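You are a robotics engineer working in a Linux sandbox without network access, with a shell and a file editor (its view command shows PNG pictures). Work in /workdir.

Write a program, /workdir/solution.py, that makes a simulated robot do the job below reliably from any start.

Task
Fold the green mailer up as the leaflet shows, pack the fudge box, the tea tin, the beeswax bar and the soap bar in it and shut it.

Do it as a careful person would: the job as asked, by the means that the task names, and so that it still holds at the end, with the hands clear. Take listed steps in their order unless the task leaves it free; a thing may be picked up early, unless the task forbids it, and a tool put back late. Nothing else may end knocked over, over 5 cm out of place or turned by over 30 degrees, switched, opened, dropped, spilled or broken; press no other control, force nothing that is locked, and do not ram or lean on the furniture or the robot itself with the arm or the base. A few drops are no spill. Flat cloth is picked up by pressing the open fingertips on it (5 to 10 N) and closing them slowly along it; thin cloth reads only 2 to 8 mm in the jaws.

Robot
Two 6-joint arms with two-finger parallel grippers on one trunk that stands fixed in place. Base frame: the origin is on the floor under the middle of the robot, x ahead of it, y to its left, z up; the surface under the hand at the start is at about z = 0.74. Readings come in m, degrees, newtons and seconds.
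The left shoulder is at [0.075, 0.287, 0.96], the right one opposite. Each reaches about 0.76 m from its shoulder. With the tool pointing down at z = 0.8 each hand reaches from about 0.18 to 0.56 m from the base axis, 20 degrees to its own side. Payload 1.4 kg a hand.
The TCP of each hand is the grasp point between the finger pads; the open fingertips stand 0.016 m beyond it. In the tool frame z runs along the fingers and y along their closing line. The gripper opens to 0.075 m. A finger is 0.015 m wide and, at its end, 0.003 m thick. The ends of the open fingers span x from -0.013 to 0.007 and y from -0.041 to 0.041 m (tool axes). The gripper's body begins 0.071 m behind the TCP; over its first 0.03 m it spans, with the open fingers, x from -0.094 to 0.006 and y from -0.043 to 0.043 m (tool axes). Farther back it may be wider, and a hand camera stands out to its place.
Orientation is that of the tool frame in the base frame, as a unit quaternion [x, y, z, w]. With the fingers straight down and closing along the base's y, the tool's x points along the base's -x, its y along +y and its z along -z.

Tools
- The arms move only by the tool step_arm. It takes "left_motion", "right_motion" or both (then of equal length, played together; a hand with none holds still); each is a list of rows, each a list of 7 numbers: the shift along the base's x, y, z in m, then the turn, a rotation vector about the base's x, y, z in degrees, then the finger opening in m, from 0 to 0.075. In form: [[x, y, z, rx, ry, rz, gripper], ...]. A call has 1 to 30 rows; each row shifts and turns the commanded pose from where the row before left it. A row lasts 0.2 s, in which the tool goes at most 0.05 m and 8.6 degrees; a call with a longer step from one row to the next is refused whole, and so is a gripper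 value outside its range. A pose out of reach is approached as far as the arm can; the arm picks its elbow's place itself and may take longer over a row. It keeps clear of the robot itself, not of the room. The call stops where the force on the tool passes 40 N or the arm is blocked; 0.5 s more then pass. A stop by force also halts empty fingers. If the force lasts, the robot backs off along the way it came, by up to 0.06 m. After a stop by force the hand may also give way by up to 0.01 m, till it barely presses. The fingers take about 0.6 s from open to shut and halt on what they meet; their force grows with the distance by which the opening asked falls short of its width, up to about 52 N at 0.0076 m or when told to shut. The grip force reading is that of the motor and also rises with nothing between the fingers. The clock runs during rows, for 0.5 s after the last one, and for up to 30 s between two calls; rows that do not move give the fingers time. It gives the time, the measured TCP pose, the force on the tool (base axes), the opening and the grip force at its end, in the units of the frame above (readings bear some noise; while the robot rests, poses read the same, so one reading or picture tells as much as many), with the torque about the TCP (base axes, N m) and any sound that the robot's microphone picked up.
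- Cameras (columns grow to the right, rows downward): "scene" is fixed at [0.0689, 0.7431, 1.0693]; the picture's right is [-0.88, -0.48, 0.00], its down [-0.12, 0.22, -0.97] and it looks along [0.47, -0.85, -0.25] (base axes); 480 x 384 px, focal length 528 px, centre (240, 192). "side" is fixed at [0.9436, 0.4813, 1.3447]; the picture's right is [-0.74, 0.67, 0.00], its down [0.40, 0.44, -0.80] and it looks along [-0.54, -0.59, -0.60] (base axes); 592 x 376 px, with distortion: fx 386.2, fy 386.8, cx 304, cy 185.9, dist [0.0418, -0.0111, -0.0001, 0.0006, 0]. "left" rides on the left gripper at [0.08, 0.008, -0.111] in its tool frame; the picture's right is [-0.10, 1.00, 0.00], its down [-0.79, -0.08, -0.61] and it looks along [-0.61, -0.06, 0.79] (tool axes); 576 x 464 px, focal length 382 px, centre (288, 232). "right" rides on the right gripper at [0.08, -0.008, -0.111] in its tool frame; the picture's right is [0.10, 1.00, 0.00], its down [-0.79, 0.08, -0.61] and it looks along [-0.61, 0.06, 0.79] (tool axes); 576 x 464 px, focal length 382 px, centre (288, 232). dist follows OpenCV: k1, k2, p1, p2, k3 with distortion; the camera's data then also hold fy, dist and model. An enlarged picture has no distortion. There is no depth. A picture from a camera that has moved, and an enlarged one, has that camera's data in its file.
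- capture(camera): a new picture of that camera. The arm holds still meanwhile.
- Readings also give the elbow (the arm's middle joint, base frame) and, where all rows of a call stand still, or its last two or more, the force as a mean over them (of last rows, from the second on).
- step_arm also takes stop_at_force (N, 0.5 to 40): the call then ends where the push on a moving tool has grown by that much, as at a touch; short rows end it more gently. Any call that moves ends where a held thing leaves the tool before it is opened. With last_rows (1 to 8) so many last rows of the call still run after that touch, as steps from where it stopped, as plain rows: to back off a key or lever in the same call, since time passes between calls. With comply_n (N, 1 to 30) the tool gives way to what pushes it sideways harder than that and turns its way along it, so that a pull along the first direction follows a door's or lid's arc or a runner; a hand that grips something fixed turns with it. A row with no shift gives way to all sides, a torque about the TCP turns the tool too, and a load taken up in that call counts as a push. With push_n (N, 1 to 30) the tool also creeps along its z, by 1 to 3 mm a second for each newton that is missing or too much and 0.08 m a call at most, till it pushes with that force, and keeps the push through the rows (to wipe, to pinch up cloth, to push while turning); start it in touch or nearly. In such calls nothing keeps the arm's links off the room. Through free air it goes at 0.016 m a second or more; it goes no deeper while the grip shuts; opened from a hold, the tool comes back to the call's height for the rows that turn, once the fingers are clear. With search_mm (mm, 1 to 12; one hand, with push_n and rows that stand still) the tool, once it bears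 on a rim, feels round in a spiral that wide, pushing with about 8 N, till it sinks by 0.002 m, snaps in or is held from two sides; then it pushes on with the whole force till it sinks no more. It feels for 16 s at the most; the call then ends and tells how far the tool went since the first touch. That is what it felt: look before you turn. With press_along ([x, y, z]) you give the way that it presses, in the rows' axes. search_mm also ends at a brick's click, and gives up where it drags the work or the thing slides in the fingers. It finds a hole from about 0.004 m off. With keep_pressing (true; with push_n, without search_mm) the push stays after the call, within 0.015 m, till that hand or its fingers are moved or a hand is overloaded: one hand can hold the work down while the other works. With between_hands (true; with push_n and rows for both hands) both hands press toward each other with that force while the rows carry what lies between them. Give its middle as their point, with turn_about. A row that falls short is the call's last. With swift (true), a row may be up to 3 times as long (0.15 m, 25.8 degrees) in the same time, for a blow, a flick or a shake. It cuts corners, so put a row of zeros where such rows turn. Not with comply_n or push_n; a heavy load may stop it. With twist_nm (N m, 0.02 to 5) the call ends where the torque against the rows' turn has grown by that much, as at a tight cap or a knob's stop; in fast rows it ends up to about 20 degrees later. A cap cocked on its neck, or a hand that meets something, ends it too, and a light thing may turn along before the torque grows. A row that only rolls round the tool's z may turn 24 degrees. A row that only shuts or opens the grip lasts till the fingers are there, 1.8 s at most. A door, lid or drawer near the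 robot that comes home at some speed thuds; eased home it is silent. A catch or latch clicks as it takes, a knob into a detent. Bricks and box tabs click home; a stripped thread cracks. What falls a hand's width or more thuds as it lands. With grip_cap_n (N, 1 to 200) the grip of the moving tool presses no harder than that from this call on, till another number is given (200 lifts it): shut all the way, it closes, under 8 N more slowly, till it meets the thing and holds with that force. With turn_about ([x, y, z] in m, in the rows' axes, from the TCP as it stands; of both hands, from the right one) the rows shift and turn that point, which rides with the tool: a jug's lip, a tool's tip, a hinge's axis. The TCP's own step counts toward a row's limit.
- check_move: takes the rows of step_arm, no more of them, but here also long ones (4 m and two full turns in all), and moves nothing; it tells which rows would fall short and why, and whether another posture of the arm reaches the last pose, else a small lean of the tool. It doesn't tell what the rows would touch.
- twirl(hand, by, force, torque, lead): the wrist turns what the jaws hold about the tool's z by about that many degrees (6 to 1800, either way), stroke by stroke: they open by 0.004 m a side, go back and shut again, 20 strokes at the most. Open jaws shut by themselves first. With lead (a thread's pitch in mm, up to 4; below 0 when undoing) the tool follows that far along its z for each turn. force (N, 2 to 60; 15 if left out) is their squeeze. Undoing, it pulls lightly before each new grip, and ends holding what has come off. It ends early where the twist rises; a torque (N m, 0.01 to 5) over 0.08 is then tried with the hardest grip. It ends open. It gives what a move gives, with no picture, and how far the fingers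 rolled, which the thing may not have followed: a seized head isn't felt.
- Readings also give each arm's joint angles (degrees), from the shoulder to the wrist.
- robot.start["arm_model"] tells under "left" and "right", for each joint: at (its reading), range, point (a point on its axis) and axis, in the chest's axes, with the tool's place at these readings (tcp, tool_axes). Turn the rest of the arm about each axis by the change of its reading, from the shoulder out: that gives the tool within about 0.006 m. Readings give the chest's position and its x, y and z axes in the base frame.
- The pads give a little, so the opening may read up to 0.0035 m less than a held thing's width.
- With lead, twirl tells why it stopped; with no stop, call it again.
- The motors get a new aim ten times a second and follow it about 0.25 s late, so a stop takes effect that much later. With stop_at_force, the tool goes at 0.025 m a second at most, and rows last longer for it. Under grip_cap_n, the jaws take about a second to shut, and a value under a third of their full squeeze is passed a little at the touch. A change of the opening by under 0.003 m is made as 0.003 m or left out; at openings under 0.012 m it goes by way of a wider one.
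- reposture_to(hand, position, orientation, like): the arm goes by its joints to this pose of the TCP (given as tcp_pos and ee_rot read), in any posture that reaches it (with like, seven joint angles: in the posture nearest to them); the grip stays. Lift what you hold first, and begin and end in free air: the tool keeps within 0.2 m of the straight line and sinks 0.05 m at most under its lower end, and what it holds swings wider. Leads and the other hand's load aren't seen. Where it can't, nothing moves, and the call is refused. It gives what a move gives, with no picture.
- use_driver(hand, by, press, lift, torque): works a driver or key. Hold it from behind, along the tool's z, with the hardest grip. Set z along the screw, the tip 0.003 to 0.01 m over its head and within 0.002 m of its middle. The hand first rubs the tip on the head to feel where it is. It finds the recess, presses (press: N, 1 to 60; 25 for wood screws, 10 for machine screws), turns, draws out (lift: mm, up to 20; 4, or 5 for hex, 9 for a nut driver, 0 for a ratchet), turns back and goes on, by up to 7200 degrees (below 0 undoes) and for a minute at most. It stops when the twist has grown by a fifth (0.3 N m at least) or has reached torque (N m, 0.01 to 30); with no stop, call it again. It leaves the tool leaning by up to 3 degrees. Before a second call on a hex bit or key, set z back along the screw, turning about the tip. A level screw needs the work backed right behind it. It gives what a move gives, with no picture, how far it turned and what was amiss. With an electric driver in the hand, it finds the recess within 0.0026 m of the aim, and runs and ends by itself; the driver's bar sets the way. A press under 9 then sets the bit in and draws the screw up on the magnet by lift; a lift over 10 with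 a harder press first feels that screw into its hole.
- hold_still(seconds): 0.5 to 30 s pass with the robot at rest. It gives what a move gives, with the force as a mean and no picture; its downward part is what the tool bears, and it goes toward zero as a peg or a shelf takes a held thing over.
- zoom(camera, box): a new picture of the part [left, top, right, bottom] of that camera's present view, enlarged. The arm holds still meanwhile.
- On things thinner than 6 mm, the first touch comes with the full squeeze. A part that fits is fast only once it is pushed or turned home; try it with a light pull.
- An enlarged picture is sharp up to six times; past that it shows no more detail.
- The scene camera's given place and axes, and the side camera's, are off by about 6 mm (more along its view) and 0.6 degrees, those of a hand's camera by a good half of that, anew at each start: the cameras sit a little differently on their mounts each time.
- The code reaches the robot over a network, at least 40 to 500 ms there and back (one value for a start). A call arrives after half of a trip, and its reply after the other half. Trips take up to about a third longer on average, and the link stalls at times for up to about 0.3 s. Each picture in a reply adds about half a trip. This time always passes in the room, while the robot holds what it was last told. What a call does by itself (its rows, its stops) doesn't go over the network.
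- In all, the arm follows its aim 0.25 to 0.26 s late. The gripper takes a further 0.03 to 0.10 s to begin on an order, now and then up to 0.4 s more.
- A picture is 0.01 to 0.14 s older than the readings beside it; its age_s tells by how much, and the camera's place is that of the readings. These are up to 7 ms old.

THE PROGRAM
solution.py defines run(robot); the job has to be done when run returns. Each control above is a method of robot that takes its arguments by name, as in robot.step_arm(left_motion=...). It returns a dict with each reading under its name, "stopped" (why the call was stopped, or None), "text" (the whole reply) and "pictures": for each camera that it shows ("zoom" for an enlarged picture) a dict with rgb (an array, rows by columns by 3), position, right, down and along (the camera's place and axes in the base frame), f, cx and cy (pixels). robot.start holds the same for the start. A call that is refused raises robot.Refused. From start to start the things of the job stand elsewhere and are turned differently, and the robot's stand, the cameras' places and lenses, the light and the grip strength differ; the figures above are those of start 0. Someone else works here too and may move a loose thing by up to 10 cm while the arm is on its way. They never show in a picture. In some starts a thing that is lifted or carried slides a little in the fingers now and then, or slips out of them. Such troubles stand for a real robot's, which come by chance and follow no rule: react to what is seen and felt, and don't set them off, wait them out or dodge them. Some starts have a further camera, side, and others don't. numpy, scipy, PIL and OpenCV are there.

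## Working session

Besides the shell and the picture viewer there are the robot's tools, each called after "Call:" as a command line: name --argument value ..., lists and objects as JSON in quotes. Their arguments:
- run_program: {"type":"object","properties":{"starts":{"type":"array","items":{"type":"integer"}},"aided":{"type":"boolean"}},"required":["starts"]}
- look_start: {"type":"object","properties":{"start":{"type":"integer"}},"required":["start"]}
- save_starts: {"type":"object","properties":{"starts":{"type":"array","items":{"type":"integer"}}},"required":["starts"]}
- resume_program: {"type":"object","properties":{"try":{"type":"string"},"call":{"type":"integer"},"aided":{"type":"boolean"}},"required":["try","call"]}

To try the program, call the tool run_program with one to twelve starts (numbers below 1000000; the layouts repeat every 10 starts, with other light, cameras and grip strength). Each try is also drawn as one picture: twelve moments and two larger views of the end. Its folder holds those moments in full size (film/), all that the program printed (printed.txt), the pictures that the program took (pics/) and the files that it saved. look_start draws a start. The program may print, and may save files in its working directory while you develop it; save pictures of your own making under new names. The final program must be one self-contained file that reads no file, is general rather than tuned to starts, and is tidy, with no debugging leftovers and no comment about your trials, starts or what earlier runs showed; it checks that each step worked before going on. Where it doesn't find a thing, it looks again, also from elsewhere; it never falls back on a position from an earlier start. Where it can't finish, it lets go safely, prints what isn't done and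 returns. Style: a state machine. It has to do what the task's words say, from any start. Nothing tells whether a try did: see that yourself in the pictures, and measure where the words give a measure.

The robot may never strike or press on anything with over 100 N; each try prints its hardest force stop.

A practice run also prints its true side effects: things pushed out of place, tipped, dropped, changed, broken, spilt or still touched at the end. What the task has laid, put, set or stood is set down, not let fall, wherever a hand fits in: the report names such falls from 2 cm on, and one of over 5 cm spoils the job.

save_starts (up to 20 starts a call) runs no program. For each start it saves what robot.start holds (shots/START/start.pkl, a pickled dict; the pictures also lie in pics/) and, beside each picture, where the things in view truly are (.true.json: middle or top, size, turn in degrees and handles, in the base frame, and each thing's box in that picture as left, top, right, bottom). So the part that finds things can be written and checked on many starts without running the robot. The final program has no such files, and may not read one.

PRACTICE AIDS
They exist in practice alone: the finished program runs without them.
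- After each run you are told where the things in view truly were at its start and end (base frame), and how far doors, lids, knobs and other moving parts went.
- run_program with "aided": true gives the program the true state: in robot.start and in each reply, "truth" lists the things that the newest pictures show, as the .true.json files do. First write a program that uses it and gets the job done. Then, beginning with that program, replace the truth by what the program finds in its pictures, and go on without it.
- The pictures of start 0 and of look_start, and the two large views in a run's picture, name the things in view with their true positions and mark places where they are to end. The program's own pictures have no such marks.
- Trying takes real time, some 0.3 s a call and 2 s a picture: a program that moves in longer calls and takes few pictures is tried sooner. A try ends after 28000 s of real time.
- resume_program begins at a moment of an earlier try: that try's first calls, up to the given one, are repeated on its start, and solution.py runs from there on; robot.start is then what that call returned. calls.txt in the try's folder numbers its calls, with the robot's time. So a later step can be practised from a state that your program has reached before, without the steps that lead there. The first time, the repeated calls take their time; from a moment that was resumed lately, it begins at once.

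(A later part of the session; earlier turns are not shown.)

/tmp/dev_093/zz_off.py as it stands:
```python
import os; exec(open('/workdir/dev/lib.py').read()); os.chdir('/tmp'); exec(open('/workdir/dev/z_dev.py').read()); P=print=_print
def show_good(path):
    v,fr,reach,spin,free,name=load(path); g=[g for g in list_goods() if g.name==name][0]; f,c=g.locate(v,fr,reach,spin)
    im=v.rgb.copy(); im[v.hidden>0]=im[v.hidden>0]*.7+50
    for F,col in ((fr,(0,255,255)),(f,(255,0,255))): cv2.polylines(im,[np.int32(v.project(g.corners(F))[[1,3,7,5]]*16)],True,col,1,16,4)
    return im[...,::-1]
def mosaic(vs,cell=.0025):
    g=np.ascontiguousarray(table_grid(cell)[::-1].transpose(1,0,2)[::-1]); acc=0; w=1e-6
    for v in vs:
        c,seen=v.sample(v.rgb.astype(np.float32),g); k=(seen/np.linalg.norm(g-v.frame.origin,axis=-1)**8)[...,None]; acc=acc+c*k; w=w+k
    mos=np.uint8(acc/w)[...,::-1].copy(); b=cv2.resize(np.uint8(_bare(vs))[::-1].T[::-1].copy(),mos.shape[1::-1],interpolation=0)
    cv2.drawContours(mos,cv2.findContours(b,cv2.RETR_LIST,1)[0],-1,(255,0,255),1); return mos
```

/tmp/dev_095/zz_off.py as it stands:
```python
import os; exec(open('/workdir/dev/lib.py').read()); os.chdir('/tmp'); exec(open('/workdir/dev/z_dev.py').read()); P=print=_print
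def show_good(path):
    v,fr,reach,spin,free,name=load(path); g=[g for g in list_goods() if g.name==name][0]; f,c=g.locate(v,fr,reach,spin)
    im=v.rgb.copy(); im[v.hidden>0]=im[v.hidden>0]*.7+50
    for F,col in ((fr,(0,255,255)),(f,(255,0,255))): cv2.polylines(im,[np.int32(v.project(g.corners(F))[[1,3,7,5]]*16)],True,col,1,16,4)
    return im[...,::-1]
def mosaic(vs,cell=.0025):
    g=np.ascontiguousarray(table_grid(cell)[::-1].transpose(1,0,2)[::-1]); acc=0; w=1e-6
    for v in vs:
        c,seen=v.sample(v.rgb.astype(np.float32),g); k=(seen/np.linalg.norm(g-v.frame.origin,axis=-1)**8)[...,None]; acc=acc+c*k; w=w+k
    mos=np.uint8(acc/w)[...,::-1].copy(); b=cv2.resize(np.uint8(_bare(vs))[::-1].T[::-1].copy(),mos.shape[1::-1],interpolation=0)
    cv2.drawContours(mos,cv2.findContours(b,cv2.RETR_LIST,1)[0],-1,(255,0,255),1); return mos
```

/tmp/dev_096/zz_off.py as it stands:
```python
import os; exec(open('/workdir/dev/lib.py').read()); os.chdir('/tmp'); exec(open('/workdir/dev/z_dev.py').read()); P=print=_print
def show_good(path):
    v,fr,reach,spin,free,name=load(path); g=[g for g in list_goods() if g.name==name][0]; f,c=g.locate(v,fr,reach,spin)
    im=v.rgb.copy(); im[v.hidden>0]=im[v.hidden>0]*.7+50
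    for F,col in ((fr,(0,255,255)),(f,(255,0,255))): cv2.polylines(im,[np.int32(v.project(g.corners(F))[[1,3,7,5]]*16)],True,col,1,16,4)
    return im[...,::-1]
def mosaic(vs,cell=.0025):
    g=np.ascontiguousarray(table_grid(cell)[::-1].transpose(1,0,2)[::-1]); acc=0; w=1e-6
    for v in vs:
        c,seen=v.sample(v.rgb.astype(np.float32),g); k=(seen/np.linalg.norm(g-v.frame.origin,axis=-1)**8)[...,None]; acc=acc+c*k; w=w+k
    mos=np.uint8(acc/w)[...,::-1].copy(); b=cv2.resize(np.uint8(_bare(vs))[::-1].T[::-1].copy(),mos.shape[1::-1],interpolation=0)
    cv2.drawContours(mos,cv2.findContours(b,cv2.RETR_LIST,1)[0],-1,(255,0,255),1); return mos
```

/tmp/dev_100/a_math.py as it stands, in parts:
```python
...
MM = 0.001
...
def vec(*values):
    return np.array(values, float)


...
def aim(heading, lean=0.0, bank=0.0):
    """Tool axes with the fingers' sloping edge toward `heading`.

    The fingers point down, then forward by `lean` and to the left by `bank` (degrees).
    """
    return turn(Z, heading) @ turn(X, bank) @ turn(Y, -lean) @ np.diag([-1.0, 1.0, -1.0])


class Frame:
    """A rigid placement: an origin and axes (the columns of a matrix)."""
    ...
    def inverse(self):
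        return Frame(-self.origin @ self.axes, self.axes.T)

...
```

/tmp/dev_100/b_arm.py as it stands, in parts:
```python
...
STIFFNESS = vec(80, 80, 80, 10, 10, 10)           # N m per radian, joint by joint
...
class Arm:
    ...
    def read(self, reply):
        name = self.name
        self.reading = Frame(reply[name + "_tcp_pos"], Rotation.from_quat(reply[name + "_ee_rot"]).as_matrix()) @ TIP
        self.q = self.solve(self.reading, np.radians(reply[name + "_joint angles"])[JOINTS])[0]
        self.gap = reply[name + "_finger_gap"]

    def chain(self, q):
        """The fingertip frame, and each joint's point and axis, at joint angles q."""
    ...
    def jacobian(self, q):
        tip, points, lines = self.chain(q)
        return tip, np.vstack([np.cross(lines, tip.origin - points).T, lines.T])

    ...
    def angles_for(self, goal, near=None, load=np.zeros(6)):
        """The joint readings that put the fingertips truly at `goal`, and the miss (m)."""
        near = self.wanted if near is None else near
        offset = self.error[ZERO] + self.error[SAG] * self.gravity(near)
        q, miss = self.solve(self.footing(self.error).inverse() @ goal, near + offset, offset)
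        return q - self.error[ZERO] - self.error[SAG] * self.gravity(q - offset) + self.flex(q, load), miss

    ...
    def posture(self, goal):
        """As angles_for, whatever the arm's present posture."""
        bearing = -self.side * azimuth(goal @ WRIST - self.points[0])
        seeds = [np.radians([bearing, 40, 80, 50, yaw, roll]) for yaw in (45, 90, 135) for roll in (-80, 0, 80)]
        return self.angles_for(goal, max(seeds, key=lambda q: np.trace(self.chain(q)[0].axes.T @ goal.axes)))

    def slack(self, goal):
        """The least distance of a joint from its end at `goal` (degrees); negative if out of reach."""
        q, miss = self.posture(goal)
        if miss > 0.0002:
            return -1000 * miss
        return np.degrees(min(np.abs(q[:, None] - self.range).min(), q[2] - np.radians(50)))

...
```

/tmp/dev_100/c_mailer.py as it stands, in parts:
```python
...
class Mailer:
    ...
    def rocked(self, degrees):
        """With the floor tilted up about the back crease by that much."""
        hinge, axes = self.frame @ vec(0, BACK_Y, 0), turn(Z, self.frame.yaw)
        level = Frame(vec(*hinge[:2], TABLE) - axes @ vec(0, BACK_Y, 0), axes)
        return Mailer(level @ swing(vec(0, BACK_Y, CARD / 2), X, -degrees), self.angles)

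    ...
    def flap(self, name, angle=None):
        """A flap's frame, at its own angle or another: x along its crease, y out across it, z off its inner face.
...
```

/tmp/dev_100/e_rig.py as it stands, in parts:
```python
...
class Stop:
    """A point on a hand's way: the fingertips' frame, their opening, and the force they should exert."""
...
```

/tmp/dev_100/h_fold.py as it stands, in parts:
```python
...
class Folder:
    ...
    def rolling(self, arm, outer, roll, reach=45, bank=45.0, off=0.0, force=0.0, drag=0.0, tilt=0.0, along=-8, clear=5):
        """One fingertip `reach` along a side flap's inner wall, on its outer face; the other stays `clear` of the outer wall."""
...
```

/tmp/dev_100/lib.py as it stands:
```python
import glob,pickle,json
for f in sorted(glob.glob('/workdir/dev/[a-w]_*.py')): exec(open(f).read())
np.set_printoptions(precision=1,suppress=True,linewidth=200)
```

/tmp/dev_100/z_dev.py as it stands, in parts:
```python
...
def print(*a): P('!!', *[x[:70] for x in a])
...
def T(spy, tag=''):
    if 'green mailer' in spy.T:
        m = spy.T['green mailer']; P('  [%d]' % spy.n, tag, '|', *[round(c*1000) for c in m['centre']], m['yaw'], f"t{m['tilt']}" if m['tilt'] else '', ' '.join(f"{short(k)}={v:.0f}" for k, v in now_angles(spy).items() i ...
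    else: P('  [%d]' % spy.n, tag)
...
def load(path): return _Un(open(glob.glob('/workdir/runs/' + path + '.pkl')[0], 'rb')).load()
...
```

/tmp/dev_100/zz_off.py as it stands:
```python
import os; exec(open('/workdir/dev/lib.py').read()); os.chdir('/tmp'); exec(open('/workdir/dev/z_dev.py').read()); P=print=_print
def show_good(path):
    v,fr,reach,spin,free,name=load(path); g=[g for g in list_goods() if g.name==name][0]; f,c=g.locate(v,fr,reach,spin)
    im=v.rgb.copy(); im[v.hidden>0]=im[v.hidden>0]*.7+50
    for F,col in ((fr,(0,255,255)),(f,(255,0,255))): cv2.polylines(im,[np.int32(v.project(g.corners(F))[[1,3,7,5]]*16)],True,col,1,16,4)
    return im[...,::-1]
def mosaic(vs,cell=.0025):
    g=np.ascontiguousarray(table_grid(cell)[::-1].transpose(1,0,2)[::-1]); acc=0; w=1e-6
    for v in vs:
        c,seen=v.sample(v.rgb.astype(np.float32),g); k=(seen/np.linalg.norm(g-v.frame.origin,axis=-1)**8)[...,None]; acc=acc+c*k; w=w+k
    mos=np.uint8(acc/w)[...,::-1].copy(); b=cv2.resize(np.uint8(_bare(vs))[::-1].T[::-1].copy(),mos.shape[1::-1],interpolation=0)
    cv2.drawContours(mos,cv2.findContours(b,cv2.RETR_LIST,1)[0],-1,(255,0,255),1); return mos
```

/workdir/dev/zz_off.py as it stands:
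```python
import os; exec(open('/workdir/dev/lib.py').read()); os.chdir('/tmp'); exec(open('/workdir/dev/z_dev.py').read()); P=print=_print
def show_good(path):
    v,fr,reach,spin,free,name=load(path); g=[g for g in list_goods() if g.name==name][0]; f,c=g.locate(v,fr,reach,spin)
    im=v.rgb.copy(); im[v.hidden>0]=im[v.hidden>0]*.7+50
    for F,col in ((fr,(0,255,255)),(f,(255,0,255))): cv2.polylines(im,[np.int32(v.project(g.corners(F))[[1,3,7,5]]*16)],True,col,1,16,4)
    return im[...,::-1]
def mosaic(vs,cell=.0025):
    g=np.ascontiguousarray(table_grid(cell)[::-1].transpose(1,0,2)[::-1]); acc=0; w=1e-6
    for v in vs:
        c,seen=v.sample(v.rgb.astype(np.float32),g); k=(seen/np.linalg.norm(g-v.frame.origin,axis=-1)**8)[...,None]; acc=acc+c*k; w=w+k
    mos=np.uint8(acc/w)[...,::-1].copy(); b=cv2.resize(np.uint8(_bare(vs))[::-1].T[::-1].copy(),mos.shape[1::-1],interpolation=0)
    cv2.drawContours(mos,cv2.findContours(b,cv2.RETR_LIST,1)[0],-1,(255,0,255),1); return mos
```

```bash
cd /workdir; ./lv 101_start53 343 440 200 | cut -c1-190; ls runs/101_start53 | grep x_
```

```text
 [343] .begin_roll r [92.4 -7.4 74.2] m[-1 1 4] r1 g59.8 P[-1 1 -3] F7/1 | 377 -1 741 -88.0 Rtop=17 Rinner=44 LbE=89 Router=90 RfE=90 LfE=81 RbE=90 Rwing=-5
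 [344] .roll_side l [-105.5 23.6 45.8] m[0 2 4] r1 g2.1 P[0 0 -7] F9/58 | 377 -1 741 -88.0 Rtop=17 Rinner=44 LbE=90 Router=90 RfE=90 LfE=81 RbE=90
 [345] ._exp r [95.2 -9. 11.6] m[-4 -1 1] r1 g29.4 P[2 0 -4] F4/2 | 377 -1 742 -88.0 Router=90 Rinner=126 RfE=90 LbE=90 Rtop=33 RbE=90 LfE=81
 [346] ._exp r [107.2 -13.1 9.1] m[1 -5 -6] r1 g8.4 F2/58 | 376 -2 743 -88.0 t1 Router=90 Rinner=123 RfE=90 LbE=90 Rtop=56 RbE=90 LfE=81
--- stroke 10 36 48 10 0.0
 [351] .stroke r [105.8 -12.2 22.8] m[-1 -4 -6] r1 g14.3 F4/2 | 378 -3 747 -88.0 t3 RfE=90 Router=90 Rinner=122 LbE=90 Rtop=52 LfE=81 RbE=90 Louter=2
 [352] .stroke r [106.5 -13.7 23.4] m[0 -6 -5] r1 g8.8 F3/23 | 377 -3 747 -88.0 t3 RfE=90 Router=90 Rinner=121 LbE=91 Rtop=58 LfE=81 RbE=90 Louter=2
 [353] .stroke r [105.2 -14.5 21.8] m[-2 -6 -7] r1 g8.8 P[0 -1 -6] F4/22 | 376 -2 745 -89.0 t3 RfE=90 Router=90 Rinner=120 LbE=90 Rtop=59 LfE=81 RbE=90
 [354] .stroke r [106.2 -14.5 19. ] m[0 -6 2] r1 g8.8 P[0 2 -14] F15/23 | 376 -2 744 -89.0 t2 RfE=90 Router=90 Rinner=120 LbE=90 Rtop=60 LfE=81 RbE=90
 [355] .stroke r [106. -16.1 17.5] m[0 -8 1] r1 g8.8 F3/23 | 377 -2 744 -89.0 t2 RfE=90 Router=90 Rinner=120 LbE=90 Rtop=60 LfE=81 RbE=90
--- stroke 20 36 46 18 0.0
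 [356] .stroke r [104. -13.3 23.7] m[-2 -5 -5] r1 g15.7 F4/1 | 379 -3 745 -88.0 t2 RfE=90 Router=90 Rinner=118 LbE=90 Rtop=54 LfE=81 RbE=90
 [357] .stroke r [106.5 -14.6 24.1] m[0 -7 -5] r1 g8.8 F1/16 | 378 -2 745 -88.0 t2 RfE=90 Router=90 Rinner=121 LbE=90 Rtop=59 LfE=81 RbE=90
 [358] .stroke r [105.6 -15. 21. ] m[-1 -6 -7] r1 g8.8 P[1 -1 -13] F12/16 | 377 -2 742 -89.0 RfE=90 Router=90 Rinner=120 LbE=90 Rtop=60 LfE=81 RbE=90
 [359] .stroke r [105.1 -14.3 20.2] m[-2 -5 2] r1 g8.8 P[0 1 -21] F25/16 | 377 -2 741 -89.0 RfE=90 Router=90 Rinner=119 LbE=90 Rtop=61 LfE=81 RbE=90
 [360] .stroke r [106.3 -16.2 18.1] m[0 -8 -1] r1 g8.8 F5/16 | 378 -2 742 -89.0 RfE=90 Router=90 Rinner=119 LbE=90 Rtop=61 LfE=81 RbE=90
--- stroke 200 36 50 3 0.01
 [361] .stroke r [105.1 -13.3 23.5] m[-1 -5 -5] r1 g15.7 F4/1 | 380 -3 743 -88.0 t1 RfE=90 Rinner=118 Router=90 LbE=90 Rtop=54 LfE=81 RbE=90
 [362] .stroke r [105.7 -13.1 24.9] m[-1 -5 -4] r1 g11.2 F1/2 | 380 -2 743 -88.0 t1 RfE=90 Rinner=121 Router=90 LbE=90 Rtop=56 LfE=81 RbE=90
 [363] stopped in row 3 (right hand): the held thing left the tool (reset) [0.3, -0.6, -0.2] [1.1, 0.9, -0.3]
 [364] .stroke r [105.9 -13.2 25.3] m[-1 -5 -3] r1 g11.2 P[0 0 -2] F2/3 | 380 -2 743 -88.0 t1 RfE=90 Rinner=120 Router=90 LbE=90 Rtop=56 LfE=81 RbE=90
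 [365] .stroke r [105.6 -13.1 14.7] m[0 -5 0] r1 g11.2 P[0 1 -5] F5/1 | 380 -2 741 -88.0 RfE=90 Router=90 Rinner=120 LbE=90 Rtop=57 LfE=81 RbE=90
 [366] .stroke r [105.9 -13.4 14.7] m[0 -5 0] r1 g11.2 F3/2 | 380 -2 741 -88.0 RfE=90 Router=90 Rinner=120 LbE=90 Rtop=57 LfE=81 RbE=90
--- stroke 5 36 48 6 0.0
 [367] .stroke r [105.1 -12.5 23.2] m[-1 -5 -5] r1 g14.3 F4/1 | 381 -3 743 -87.0 t1 RfE=90 Rinner=119 Router=90 LbE=89 Rtop=55 LfE=81 RbE=90
 [368] .stroke r [107.1 -13.5 24.2] m[1 -6 -4] r2 g9.1 F3/7 | 381 -2 743 -88.0 t1 RfE=90 Router=90 Rinner=120 LbE=90 Rtop=59 LfE=81 RbE=90
 [369] .stroke r [106.3 -14.3 24.4] m[0 -6 -4] r2 g9.1 P[0 0 -5] F1/6 | 380 -2 743 -88.0 t1 RfE=90 Router=90 Rinner=120 LbE=90 Rtop=60 LfE=81 RbE=90
 [370] .stroke r [106.3 -14.8 19. ] m[0 -7 2] r1 g9.1 P[0 2 -10] F11/6 | 380 -2 741 -88.0 RfE=90 Router=90 Rinner=119 LbE=90 Rtop=60 LfE=81 RbE=90
 [371] .stroke r [106.5 -15.2 17.6] m[1 -7 1] r1 g9.1 F6/6 | 380 -2 741 -88.0 RfE=90 Router=90 Rinner=119 LbE=90 Rtop=61 LfE=81 RbE=90
--- back wall outward
 [372] ._exp l [-104.1 25.8 44.5] m[1 1 -1] r0 g2.1 P[0 -1 -4] F6/58 | 380 -1 742 -88.0 RfE=90 Router=90 Rinner=119 LbE=90 Rtop=61 LfE=81 RbE=90
--- stroke 14 36 48 14 0.0
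 [373] .stroke r [103.8 -12.4 24.4] m[-3 -4 -4] r1 g16.1 F4/2 | 381 -2 744 -88.0 t2 RfE=90 Rinner=118 Router=90 LbE=89 Rtop=54 LfE=81 RbE=90
 [374] .stroke r [105.7 -14.1 24.5] m[-1 -6 -4] r1 g8.8 F4/14 | 381 -1 744 -88.0 t2 RfE=90 Router=90 Rinner=121 LbE=90 Rtop=59 LfE=81 RbE=90
 [375] .stroke r [104.3 -14.1 24.2] m[-3 -5 -4] r1 g8.8 P[0 0 -12] F8/14 | 380 -1 743 -88.0 t1 RfE=90 Router=90 Rinner=120 LbE=90 Rtop=60 LfE=81 RbE=90
 [376] .stroke r [103.3 -14.6 21.4] m[-3 -6 5] r1 g8.8 P[0 2 -19] F21/14 | 381 -1 741 -88.0 RfE=90 Router=90 Rinner=119 LbE=90 Rtop=61 LfE=81 RbE=90
 [377] .stroke r [105.8 -15.4 19.6] m[0 -7 3] r1 g8.8 F6/14 | 381 -1 741 -88.0 RfE=90 Router=90 Rinner=119 LbE=90 Rtop=61 LfE=81 RbE=90
 [378] ._exp l [-106.4 24.1 43.9] m[-1 3 2] r0 g2.1 P[0 1 -6] F9/58 | 381 0 742 -88.0 RfE=90 Router=90 Rinner=119 LbE=89 Rtop=61 LfE=81 RbE=90
--- bank
 [379] ._exp r [103.7 -11.2 21.3] m[-2 -3 -1] r1 g15.7 F3/0 | 381 0 742 -88.0 RfE=90 Rinner=115 Router=90 LbE=89 Rtop=58 LfE=81 RbE=90
 [380] ._exp r [105.4 -12.3 21.4] m[-1 -4 -1] r1 g8.4 F1/33 | 380 0 742 -88.0 RfE=90 Router=90 Rinner=121 LbE=89 Rtop=59 LfE=81 RbE=90
bank -8
 [381] ._exp r [102.6 -11.2 21.3] m[-4 -3 -3] r4 g10.1 P[2 1 -6] F11/25 | 380 3 741 -88.0 RfE=90 Router=90 Rinner=120 LbE=90 Rtop=60 LfE=81 RbE=90
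bank -16
 [382] ._exp r [102.2 -13.7 21. ] m[-4 -6 -4] r5 g15.7 P[3 2 -6] F14/28 | 378 6 741 -88.0 RfE=90 Router=90 Rinner=119 LbE=92 Rtop=61 LfE=80 RbE=90
bank 0
 [383] ._exp r [98.4 -13.6 19.7] m[-8 -5 -3] r1 g8.8 P[1 0 -7] F7/22 | 378 6 741 -88.0 RfE=90 Router=90 Rinner=119 LbE=91 Rtop=60 LfE=80 RbE=90
bank 8
 [384] ._exp r [105.2 -16. 19.4] m[-1 -8 -2] r4 g10.5 P[-2 1 -10] F10/26 | 376 -2 742 -88.0 RfE=90 Router=90 Rinner=120 LbE=90 Rtop=59 LfE=80 RbE=90
bank 16
 [385] ._exp r [103.8 -15.4 20.2] m[-3 -7 0] r4 g17.1 P[-3 1 -11] F11/24 | 376 -3 742 -88.0 RfE=90 Router=90 Rinner=118 LbE=89 Rtop=53 LfE=80 RbE=90
bank 0
 [386] ._exp r [108.6 -15.2 17.9] m[2 -7 -5] r2 g8.8 P[0 0 -6] F8/23 | 375 -4 741 -87.0 RfE=90 Router=90 Rinner=119 LbE=89 Rtop=60 LfE=80 RbE=90
 [387] ._exp r [106.6 -15.7 16.9] m[0 -8 -6] r2 g15.7 F2/1 | 376 -4 742 -87.0 RfE=90 Router=90 Rinner=118 LbE=88 Rtop=54 LfE=80 RbE=90
 [388] ._exp r [107. -17.4 16.4] m[1 -9 -6] r2 g8.4 F5/57 | 376 -3 742 -87.0 RfE=90 Router=90 Rinner=122 LbE=89 Rtop=57 LfE=80 RbE=90
bank -8
 [389] stopped in row 5 (right hand): the arm was blocked (reset) [1.0, 0.3, 0.4] [0.4, -1.3, 0.4]
!! roll sides: the arm stopped short: stopped in row 5 (right hand): the 
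== roll_sides @389
 [390] .back_off l [-110.7 19.9 41. ] m[1 -1 -1] r0 g30.1 F3/0 ; r [97.2 -15.7 18.4] m[-2 -1 0] r0 g30.1 F4/1 | 378 0 741 -87.0 RfE=90 Rinner=110 Router=89 LbE=79 Rtop=50 LfE=80 RbE=90
 [391] .back_off l [-107.6 -7.4 82.2] m[3 1 0] r1 g30.1 F4/0 | 378 0 742 -87.0 RfE=90 Rinner=110 Router=89 Rtop=50 RbE=90 LfE=80 LbE=79 front=83
 [392] .back_off l [-108.6 -11. 161.4] m[2 -3 -1] r1 g30.1 F3/0 | 378 0 741 -88.0 RfE=90 Rinner=110 Router=89 Rtop=50 RbE=90 front=83 back=83 LfE=80
 [393] JUMP green mailer 36 -3
 [393] .back_off r [94.5 -36.7 63. ] m[-1 -3 -1] r1 g30.1 F4/1 | 358 -4 771 -91.0 t15 RfE=89 Rinner=109 Router=89 Rtop=49 RbE=89 front=83 LfE=80 back=83 LbE=79
 [394] JUMP green mailer 62 7
 [394] .back_off r [95.5 -38.2 141.7] m[0 -5 -3] r1 g30.1 F3/1 | 336 -13 828 -84.0 t34 RfE=89 Rinner=108 Router=89 Rtop=47 RbE=89 LfE=80 front=83 LbE=79 Louter=3
 [396] JUMP green mailer 36 -10 travel
 [396] .stand_back travel lr | 314 -13 800 -94.0 t62 Rtop=34 RfE=81 Rinner=70 LfE=80 Router=52 RbE=77 front=82
 see 439 -31 -89 t0 err [125 -18] 5 sh 0.07 front=19(82) back=101 LfE=79 LbE=93 Louter=63(1) Ltop=78(1) Linner=99(1) RfE=80 RbE=80 Router=93(52) Rtop=80(34) Rinner=100(70)
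 see 426 -18 -133 t0 err [112 -5] -39 sh 0.08 front=102(82) back=102 LfE=81 LbE=87 Louter=15(1) Ltop=11(1) Linner=12(1) RfE=83 RbE=75 Router=80(52) Rtop=82(34) Rinner=103(70)
!! roll sides: the mailer is not to be made out
== roll_sides @403
 [404] .stand_back travel lr | 314 -13 800 -94.0 t62 Rtop=34 RfE=81 Rinner=70 Router=52 LfE=80 RbE=77 LbE=78
 see 368 -25 -94 t0 err [54 -12] 0 sh 0.09 front=89 back=94 LfE=84(80) LbE=91(78) Louter=65(1) Ltop=80(1) Linner=100(1) RfE=86(81) RbE=76 Router=93(52) Rtop=38(34) Rinner=55(70)
 see 365 -92 -95 t0 err [51 -79] -1 sh 0.08 front=102 back=89 lid=-9 LfE=81 LbE=90(78) Louter=32(1) Ltop=51(1) Linner=9(1) RfE=82 RbE=77 Router=-11(52) Rtop=-1(34) Rinner=-1(70)
!! roll sides: the mailer is not to be made out
== roll_sides @411
 [412] .stand_back travel lr | 314 -13 800 -94.0 t62 RfE=81 Rtop=34 LfE=80 Rinner=70 Router=52 front=82 RbE=77
 see 400 15 -98 t0 err [86 28] -4 sh 0.08 front=89(82) back=102 LfE=83 LbE=90 Louter=93(1) Ltop=80(1) Linner=100(1) RfE=79 RbE=78 Router=38(52) Rtop=1(34) Rinner=-0(70)
 see 399 23 -99 t0 err [85 36] -5 sh 0.06 front=68(82) back=73 LfE=81 LbE=90 Louter=93(1) Ltop=80(1) Linner=100(1) RfE=72(81) RbE=78 Router=34(52) Rtop=2(34) Rinner=2(70)
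!! roll sides: the mailer is not to be made out
== roll_sides @419
 [420] .stand_back travel lr | 314 -13 800 -94.0 t62 Rtop=34 RfE=81 Rinner=70 LfE=80 Router=52 RbE=77 front=82
 see 443 -32 -86 t0 err [129 -19] 8 sh 0.07 front=19(82) back=102 LfE=83 LbE=91 Louter=62(1) Ltop=79(1) Linner=99(1) RfE=81 RbE=78 Router=91(52) Rtop=80(34) Rinner=100(70)
 see 424 -22 -132 t0 err [110 -9] -38 sh 0.06 front=65(82) back=101 LfE=80 LbE=90 Louter=93(1) Ltop=80(1) Linner=100(1) RfE=79 RbE=76 Router=87(52) Rtop=75(34) Rinner=96(70)
!! roll sides: the mailer is not to be made out
== roll_sides @427
 [429] .stand_back travel lr | 314 -13 800 -94.0 t62 Rtop=34 RfE=81 Rinner=70 Router=52 LfE=80 RbE=77 LbE=78
 see 370 -25 -96 t0 err [56 -12] -2 sh 0.10 front=93 back=92 LfE=85(80) LbE=91(78) Louter=65(1) Ltop=80(1) Linner=100(1) RfE=80 RbE=75 Router=70(52) Rtop=38(34) Rinner=55(70)
 see 365 -91 -95 t0 err [51 -78] -1 sh 0.08 front=102 back=89 lid=-8 LfE=80 LbE=90(78) Louter=36(1) Ltop=53(1) Linner=11(1) RfE=82 RbE=77 Router=-11(52) Rtop=-1(34) Rinner=-1(70) Rwing=-4
!! roll sides: the mailer is not to be made out
STOPPED at roll_sides
x_a_l.png
x_a_r.png
x_a_scene.png
x_a_side.png
```

```bash
cd /workdir/runs/101_start53; python3 -c "
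import cv2,numpy as np
ims=[cv2.imread(f'x_a_{n}.png') for n in ('r','l','scene','side')]
ims=[cv2.resize(i,(700,int(700*i.shape[0]/i.shape[1])),interpolation=cv2.INTER_CUBIC) for i in ims]
h=max(i.shape[0] for i in ims)
ims=[np.pad(i,((0,h-i.shape[0]),(0,0),(0,0))) for i in ims]
cv2.imwrite('/tmp/m.png',np.vstack([np.hstack(ims[:2]),np.hstack(ims[2:])]))"
```

```text
(no output)
```

View /tmp/m.png

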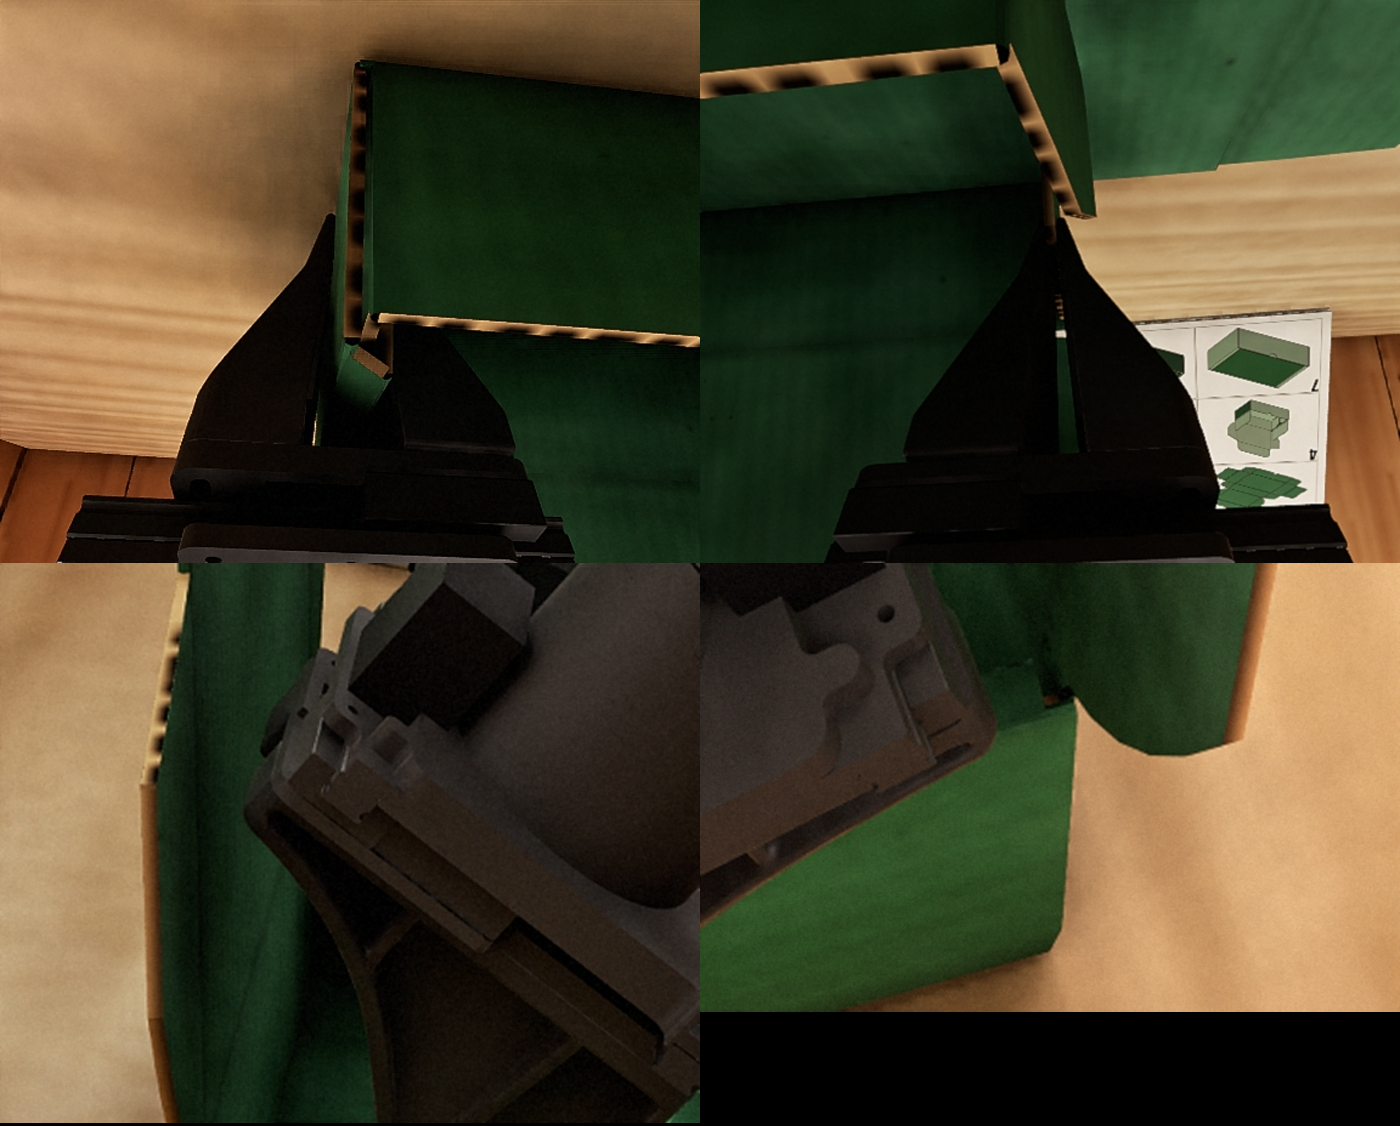

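```bash
cd /workdir; cat > /tmp/q.py <<'E'
exec(open('/workdir/dev/zz_off.py').read())
for run,c in (('100_start50',357),('100_start53',334)):
    job,TT=load(f'{run}/c_{c}'); f=job.folder
    for arm in (job.rig.right,job.rig.left):
      def cmd(frame,force,at):
        ld=np.r_[force,np.cross(at-frame.origin,force)]
        q,miss=arm.angles_for(frame,arm.posture(frame)[0],ld)
        c=q+arm.jacobian(q)[1].T@ld/STIFFNESS
        t=arm.chain(c)[0]
        return f"miss{miss*1000:.0f} q{np.degrees(c).round()} tip{(t.origin*1000).round()} cam{(t@arm.mount.origin*1000).round()}"
      foot=f.rolling(arm,90,176,46,0).frame
      print(run,arm.name,'old',cmd(foot,-26*Z,foot.origin)); print('   30',cmd(foot,-30*Z,foot.origin))
      for lean,y in ((47,25),(47,40),(42,30)):
        axes=f.mailer.rocked(0).flap(arm.name+' outer',0).axes@aim(0,lean)
        fr=Stop(Frame(f.mailer.rocked(0).frame@vec(-arm.side*.1052,y*MM,.015),axes)).frame
        at=fr@vec(.006,0,-.087)
        print(lean,y,(f.mailer.frame.inverse()@at*1000).round(),'slack',round(arm.slack(fr)),cmd(fr,-30*Z,at))
E
python3 /tmp/q.py; ./lv 100_start52 52 75 170
```

```text
100_start50 right old miss0 q[ 33.  33. 129.  16. 100.  32.] tip[ 289. -165.  708.] cam[ 193. -156.  823.]
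   30 miss0 q[ 33.  34. 130.  17. 100.  32.] tip[ 275. -172.  703.] cam[ 185. -161.  823.]
47 25 [105. -43.  70.] slack 35 miss0 q[ 36.  35. 144. -16. 113.  28.] tip[ 308. -181.  681.] cam[ 180. -177.  759.]
47 40 [105. -28.  70.] slack 38 miss0 q[ 35.  37. 141. -15. 112.  27.] tip[ 319. -180.  677.] cam[ 191. -176.  757.]
42 30 [105. -33.  76.] slack 41 miss0 q[ 34.  35. 139.  -8. 110.  29.] tip[ 315. -177.  684.] cam[ 192. -171.  770.]
100_start50 left old miss0 q[ 36.  36. 124.  20. 100.  37.] tip[293. 140. 704.] cam[199. 129. 822.]
   30 miss0 q[ 36.  37. 124.  21. 100.  37.] tip[281. 148. 699.] cam[192. 134. 820.]
47 25 [-105.  -43.   70.] slack 42 miss0 q[ 40.  38. 138. -10. 114.  33.] tip[312. 159. 677.] cam[185. 153. 757.]
47 40 [-105.  -28.   70.] slack 44 miss0 q[ 38.  40. 135.  -9. 113.  31.] tip[323. 159. 672.] cam[196. 153. 755.]
42 30 [-105.  -33.   76.] slack 47 miss0 q[ 38.  38. 133.  -3. 111.  33.] tip[320. 155. 680.] cam[198. 147. 768.]
100_start53 right old miss0 q[ 34.  36. 125.  18. 100.  28.] tip[ 295. -152.  705.] cam[ 202. -154.  824.]
   30 miss0 q[ 34.  37. 126.  19.  99.  28.] tip[ 283. -158.  700.] cam[ 195. -158.  822.]
47 25 [105. -43.  70.] slack 40 miss0 q[ 38.  38. 140. -13. 112.  25.] tip[ 315. -166.  676.] cam[ 189. -174.  759.]
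47 40 [105. -28.  70.] slack 43 miss0 q[ 37.  39. 137. -12. 112.  24.] tip[ 325. -166.  672.] cam[ 201. -173.  756.]
42 30 [105. -33.  76.] slack 45 miss0 q[ 36.  38. 135.  -6. 110.  25.] tip[ 323. -162.  680.] cam[ 202. -167.  769.]
100_start53 left old miss0 q[ 34.  37. 123.  20. 100.  31.] tip[298. 152. 705.] cam[207. 145. 824.]
   30 miss0 q[ 34.  38. 124.  20.  99.  31.] tip[288. 157. 699.] cam[201. 148. 822.]
47 25 [-105.  -43.   70.] slack 41 miss0 q[ 37.  38. 138. -10. 113.  28.] tip[318. 170. 676.] cam[192. 166. 759.]
47 40 [-105.  -28.   70.] slack 44 miss0 q[ 36.  40. 135.  -9. 113.  27.] tip[329. 170. 672.] cam[204. 166. 756.]
42 30 [-105.  -33.   76.] slack 46 miss0 q[ 35.  38. 133.  -3. 111.  29.] tip[326. 166. 679.] cam[206. 159. 770.]
 [53] .hover travel r | 363 98 741 -114.0 
 [54] .hover r [268. 192.4 68.3] m[-1 -1 1] r0 g0.0 F2/35 | 363 98 741 -114.0 
 loc bees [423 -234] -58 e[-1 -7] 0 c0.99 d[0 -3]
 [56] .draw_in r [271.3 191.3 28.1] m[-1 -1 1] r0 g0.0 F2/35 | 363 98 741 -114.0 
 [57] .drag r [269.3 164. 19.4] m[-2 3 2] r1 g0.0 P[0 -2 -7] F7/36 | 363 98 741 -114.0 
 [58] .drag r [271.9 160.1 25.6] m[1 -1 -1] r0 g0.0 F3/35 | 363 98 741 -114.0 
 [59] .draw_in r [270.7 162. 106.8] m[0 1 0] r0 g0.0 F3/35 | 363 98 741 -114.0 
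 loc bees [401 -223] -58 e[-1 -5] -0 c0.99 d[6 4]
== clear_table @60
 [61] .hover travel r | 363 98 741 -114.0 
 [62] .hover r [272.5 169.5 67.7] m[1 2 1] r0 g0.0 F1/35 | 363 98 741 -114.0 
 loc bees [400 -225] -58 e[-2 -7] -0 c0.97 d[1 -2]
 [64] .draw_in r [275. 169.9 27.1] m[1 2 0] r0 g0.0 F3/35 | 363 98 741 -114.0 
 [65] .drag r [283.5 145.3 19.4] m[-2 5 2] r1 g0.0 P[1 -2 -8] F8/34 | 363 98 741 -114.0 
 [66] .drag r [287.4 140.3 26.9] m[1 0 0] r1 g0.0 F4/35 | 363 98 741 -114.0 
 [67] .draw_in r [286.9 140.6 106.4] m[1 0 -1] r0 g0.0 F3/35 | 363 98 741 -114.0 
 loc bees [377 -222] -58 e[0 -4] -0 c0.97 d[1 7]
== clear_table @68
 [69] .hover travel r | 363 98 741 -114.0 
 [70] .hover r [280.8 146.8 68.4] m[0 2 1] r0 g0.0 F2/34 | 363 98 741 -114.0 
 loc bees [375 -223] -58 e[-2 -5] -0 c0.99 d[-1 -2]
 [72] .draw_in r [282.1 144.7 27.1] m[0 1 0] r1 g0.0 F2/35 | 363 98 741 -114.0 
 [73] .drag r [294.8 169.6 19.2] m[1 -2 2] r1 g0.0 P[0 2 -7] F11/35 | 363 98 741 -114.0 
 [74] .drag r [295.6 171.3 24.6] m[2 0 -2] r1 g0.0 F4/35 | 363 98 741 -114.0 
 [75] .draw_in r [295.6 171.2 105.9] m[2 0 -1] r0 g0.0 F3/35 | 363 98 741 -114.0 
 loc bees [395 -243] -59 e[0 -7] -0 c0.99 d[-2 0]
== clear_table @76
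```

```bash
cd /workdir; cat dev/k_pack.py
```

```text
# ---------------------------------------------------------------- handling the goods

GOODS_GRIP = 10
GRIP_DEPTH = 0.009
# Where the left hand looks over the table from: x, y, heading and lean.
SCAN = [(0.31, 0.2, 0, 10), (0.42, 0.33, 0, 14), (0.33, 0.42, 65, 0), (0.31, 0.36, 0, -12), (0.33, 0.27, -70, 6)]


def touching(frame):
    """The frame of slanted shut fingertips whose lowest corner is level with `frame`."""
    return frame.shifted(np.abs(frame.axes[2, :2]) @ (0.006, 0.003) * Z)


class Packer:
    """The hands' work on the goods."""

    def __init__(self, rig):
        self.rig, self.goods, self.scans = rig, list_goods(), 0
        self.bare = self.holding = None
        self.hand = 1

    def scan(self, goods):
        """Look over the whole table, each time from a little elsewhere, for goods and for bare places."""
        rig, arms, views = self.rig, self.rig.arms.values(), []
        shift, self.scans = (0, 1, -1)[self.scans % 3], self.scans + 1
        for x, y, heading, lean in SCAN:
            rig.travel({arm: Stop(Frame((x, arm.side * (y + 0.02 * shift), HIGH), aim(arm.side * (heading + 15 * shift), lean)), SHUT)
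                        for arm in arms}, rest=3)
            views += [rig.look(arm) for arm in arms]
        self.bare = bare_table(views)
        for good in sorted(goods, key=lambda good: not good.solid):
            good.frame = good.sight(views, self.goods)
        for good in self.goods:
            if good.frame and not good.packed:
                self.bare |= self.distances(good.frame) < np.linalg.norm(good.size) / 2 + 0.012

    @staticmethod
    def distances(frame):
        return np.linalg.norm((table_grid(CELL) - frame.origin)[..., :2], axis=-1)

    def room(self, good):
        """For each cell of the table's grid, how far it is from anything but the table and this good."""
        free = self.bare.copy()
        for other in self.goods:
            if other is not good and other.frame:
                free &= self.distances(other.frame) > 0.045
        return cv2.distanceTransform(np.uint8(free), cv2.DIST_L2, 5) * CELL

    def arm_for(self, good):
        return self.rig.left if good.frame.origin[1] > 0 else self.rig.right

    def grips(self, good, leans, banks=(0,)):
        """The grips that the arm can take, the best first: the good's frame (of its two ways round), lean and bank."""
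        arm, options = self.arm_for(good), []
        for frame, lean, bank in product((good.frame, good.frame @ Frame(axes=turn(Z, 180))), leans, banks):
            tip = frame @ good.hold(lean, bank)
            comfort = min(arm.comfort(tip), arm.comfort(tip.shifted(0.05 * Z)), 8)
            if comfort > 3:
                options.append((0.03 * abs(lean - 15) + 0.3 * abs(bank) - comfort, (frame, lean, bank)))
        return [grip for _, grip in sorted(options, key=lambda option: option[0])]

    def can_pack(self, good):
        return bool(self.grips(good, [good.lean]))

    def is_parked(self, good):
        """Whether it lies clear of the folding, and so that it can be taken for packing."""
        return abs(good.frame.origin[1]) > 0.375 and self.can_pack(good)

    def parking_place(self, good, lean):
        """A free place at the side where a good that is held at `lean` can be put; None if there is none."""
        arm, grid, room = self.arm_for(good), table_grid(CELL)[::3, ::3], self.room(good)[::3, ::3]
        ahead, aside = grid[..., 0], grid[..., 1] * arm.side
        merit = np.minimum(room, 0.075) - 0.15 * np.hypot(ahead - 0.36, 2 * (aside - 0.44))
        usable = (room > 0.045) & (aside > 0.385) & (aside < 0.53) & (ahead > 0.335) & (ahead < 0.6)
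        for point, heading in product(grid[usable][np.argsort(-merit[usable])], (0, 20, -20)):
            frame = Frame(vec(*point[:2], TABLE), turn(Z, azimuth(point - arm.points[0]) + arm.side * heading))
            if arm.comfort(frame @ good.hold(lean)) > 5 and arm.comfort(frame @ good.hold(good.lean)) > 8:
                return frame
        return None

    def look_again(self, arm, good):
        """Find a good in the picture of a hand that is over it; tells whether it lies about where it was."""
        view, before = self.rig.look(arm), good.frame
        view.balance(before.origin)
        frame, clarity = good.locate(view, before, 0.02, 30)
        good.frame = frame if clarity > 0.4 * CLEARLY else good.sight([view], self.goods)
        if good.frame is None:
            raise Trouble(f"the {good.name} is not where it was")
        step = good.frame.minus(before)
        return np.linalg.norm(step[:3]) < 0.015 and abs(step[5]) < 0.25

    def hover(self, arm, good, spot):
        """Bring a hand near a spot on a good and look; it rises again if the good is no longer there."""
        near = withdrawn(spot, 0.05)
        self.rig.travel({arm: raised(near, 0.04)})
        self.rig.move({arm: near}, 0.15, rest=3)
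        if self.look_again(arm, good):
            return True
        self.rig.move({arm: raised(near, 0.04)}, rest=0)
        return False

    def pick(self, good, grip):
        """Take a good off the table; tells whether that could be done from where it lies now."""
        rig, arm, opening = self.rig, self.arm_for(good), min(good.size[1] + 0.022, OPEN)
        good.frame, lean, bank = grip
        spot = Stop(good.frame @ good.hold(lean, bank), OPEN)
        if not self.hover(arm, good, spot):
            return False
        spot = Stop(good.frame @ good.hold(lean, bank), opening)
        rig.move({arm: withdrawn(spot, 0.022)}, 0.1, rest=2)
        rig.settle(arm, within=0.0015)
        rig.move({arm: spot}, 0.06, rest=2)
        if arm.tip.origin[2] > spot.frame.origin[2] + 0.005:
            raise Trouble(f"a finger has landed on the {good.name}")
        rig.move({arm: Stop(spot.frame, SHUT)}, rest=6, grip_cap_n=GOODS_GRIP)
        self.holding = good, arm, good.hold(lean).shifted((good.frame.inverse() @ arm.tip.origin) * X)
        self.check_grip()
        rig.move({arm: raised(Stop(spot.frame), 0.03)}, 0.08)
        self.check_grip()
        return True

    def check_grip(self):
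        good, arm, _ = self.holding
        if abs(arm.gap - good.size[1]) > 0.006:
            raise Trouble(f"the {good.name} is not in the fingers")

    def put(self, frame, slide=0.0):
        good, arm, hold = self.holding
        rig, spot = self.rig, Stop(frame @ hold)
        rig.move({arm: raised(spot, 0.024)}, 0.12, rest=2)
        rig.settle(arm, within=0.0015)
        self.check_grip()
        rig.move({arm: [spot, Stop(spot.frame, None, -1.5 * Z)]}, 0.06, rest=2)
        if np.any(slide):
            frame, spot = frame.shifted(slide), Stop(spot.frame.shifted(slide))
            rig.move({arm: spot}, 0.04, rest=2)
        free = Stop(spot.frame, good.size[1] + 0.007)
        rig.move({arm: free}, rest=4)
        good.frame, self.holding = frame, None
        rig.move({arm: [withdrawn(free, 0.016), raised(withdrawn(free, 0.016), 0.07)]}, 0.12, rest=0, grip_cap_n=200)

    def give_up_hold(self):
        """Set down a good that is still in the fingers; one that has left them has to be looked for."""
        if self.holding:
            good, arm, hold = self.holding
            place, good.frame = good.frame, None
            if abs(arm.gap - good.size[1]) < 0.006:
                self.rig.move({arm: raised(Stop(arm.goal), max(TABLE + 0.1 - arm.goal.origin[2], 0))})
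                self.rig.travel({arm: raised(Stop(place @ hold), 0.09)})
                self.rig.resume(arm, 0)
                self.put(place)
            self.holding = None

    def park(self, good):
        """Move a good out of the way, or else to where that can be done."""
        for grip in self.grips(good, range(-10, 45, 9), (0, -8, 8))[:8]:
            place = self.parking_place(good, grip[1])
            if place:
                if self.pick(good, grip):
                    _, arm, hold = self.holding
                    self.rig.travel({arm: raised(Stop(place @ hold), 0.035)})
                    self.put(place)
                return
        self.draw_in(good)

    def drag(self, arm, on_top, start, end, force):
        """From just above a good: press the shut fingertips on it and slide it; `on_top` gives their frame for a point."""
        pull = force * (unit((end - start) * (X + Y)) / 3 - Z)
        way = [Stop(on_top(point), SHUT, pull) for point in np.linspace(start, end, 5)]
        self.rig.move({arm: [Stop(on_top(start), SHUT, -force * Z)] + way}, 0.06)
        last = Stop(on_top(end), SHUT)
        self.rig.move({arm: [last, raised(last, 0.01)]}, 0.1, rest=0)
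        return last

    def draw_in(self, good):
        """Slide a good that cannot be gripped where it lies toward the arm's easy reach."""
        rig, arm, room, grid = self.rig, self.arm_for(good), self.room(good), table_grid(CELL)

        def on_top(point, heading):
            return touching(arm.outreach(Frame(vec(*point[:2], TABLE + good.size[2]), aim(heading))))

        heading = min(azimuth(good.frame.origin - arm.points[0]) + vec(0, 50, -50, 95, -95),
                      key=lambda heading: on_top(good.frame.origin, heading).axes[2, 2])
        if self.hover(arm, good, Stop(on_top(good.frame.origin, heading), SHUT)):
            start, reach = good.frame.origin, np.linalg.norm((grid - arm.points[0])[..., :2], axis=-1)
            merit = (np.minimum(room, 0.06) - 0.25 * self.distances(good.frame) - np.maximum(reach - 0.46, 0)
                     - np.maximum(0.36 - grid[..., 0], 0) - (self.distances(good.frame) < 0.03))
            end = vec(*grid.reshape(-1, 3)[np.argmax(merit), :2], TABLE)
            rig.move({arm: Stop(on_top(start, heading).shifted(0.01 * Z))}, 0.1, rest=2)
            rig.settle(arm, within=0.003)
            last = self.drag(arm, partial(on_top, heading=heading), start, end, 6)
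            rig.move({arm: withdrawn(last, 0.09)}, 0.1, rest=3)
            good.frame = good.frame.shifted(end - start)
            self.look_again(arm, good)

    def slot(self, mailer, good, banked=False):
        """Where a good is set down in the mailer; `banked` as it is held for that."""
        x, y, heading, bank = good.slot * vec(self.hand, 1, self.hand, self.hand * banked)
        lift = CARD + good.size[1] / 2 * np.sin(np.radians(abs(bank)))
        return mailer.rocked(0).frame @ Frame((x * MM, y * MM, lift), turn(Z, 90 + heading) @ turn(X, bank))

    def pack(self, good, mailer):
        """Carry a good over the side wall and lay it in its slot."""
        if not any(other.packed for other in self.goods):
            self.hand = -self.arm_for(good).side
        if self.pick(good, self.grips(good, [good.lean])[0]):
            rig, (_, arm, hold), slot = self.rig, self.holding, self.slot(mailer, good, banked=True)
            beside = Stop(Frame(mailer.frame @ vec(-arm.side * 0.2, -0.02, 0.04), slot.axes) @ hold)
            rig.travel({arm: beside})
            self.check_grip()
            rig.move({arm: [raised(beside, 0.045), raised(Stop(slot @ hold), 0.08)]}, 0.12, rest=0)
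            self.put(slot, good.slide * mailer.frame.axes[:, 1])
            good.packed = True

    def inspect(self, views, mailer):
        """Look into the open mailer for the goods that are not known to lie on the table."""
        plan = FloorPlan(views, mailer.frame)
        goods = [good for good in self.goods if good.frame and np.linalg.norm(good.frame.origin - mailer.frame.origin) < 0.1]
        goods += [good for good in self.goods if not good.frame]
        guesses = {good: good.frame for good in goods}
        for good in goods * 3:
            good.frame = plan.find(good, guesses[good], [other for other in goods if other is not good and other.frame])
        for good in goods:
            good.packed = good.frame is not None

    def berth(self, mailer, good):
        return self.slot(mailer, good).origin + good.slide * mailer.frame.axes[:, 1]

    def is_askew(self, good, mailer):
        """Whether a packed good lies where the lid's flaps or the next goods have to go."""
        x, y, _ = (mailer.frame.inverse() @ good.corners(good.frame)).T
        crowding = np.linalg.norm(good.frame.origin - self.berth(mailer, good)) > 0.013 and not all(other.packed for other in self.goods)
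        return np.abs(x).max() > 0.093 or y.min() < -0.053 or crowding

    def nudge(self, good, mailer):
        """Slide a packed good to where it belongs; the fingertips feel for its top."""
        rig, start = self.rig, good.frame.origin + good.size[2] * Z
        arm = rig.left if (mailer.frame.inverse() @ start)[0] < 0 else rig.right
        way, good.nudges = (self.berth(mailer, good) - good.frame.origin) * (X + Y), good.nudges + 1

        def on_top(point):
            return touching(Frame(point, turn(Z, mailer.frame.yaw) @ aim(90, 27)))

        over = Stop(on_top(mailer.frame @ vec(-arm.side * 0.06, -0.01, 0.1)), SHUT)
        rig.travel({arm: over})
        rig.move({arm: [Stop(on_top(start + height * Z)) for height in (0.06, 0.03)]}, 0.12, rest=2)
        rig.settle(arm, within=0.002)
        for height in np.arange(0.018, -0.007, -0.006):
            rig.move({arm: Stop(on_top(start + height * Z))}, 0.04, rest=2)
            short = (arm.tip.origin - arm.goal.origin)[2]
            if short > 0.004:
                break
        start = start + (height + short) * Z
        last = self.drag(arm, on_top, start, start + way + 0.003 * unit(way), 4)
        rig.move({arm: [raised(last, 0.06), over]}, 0.15, rest=0)
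```

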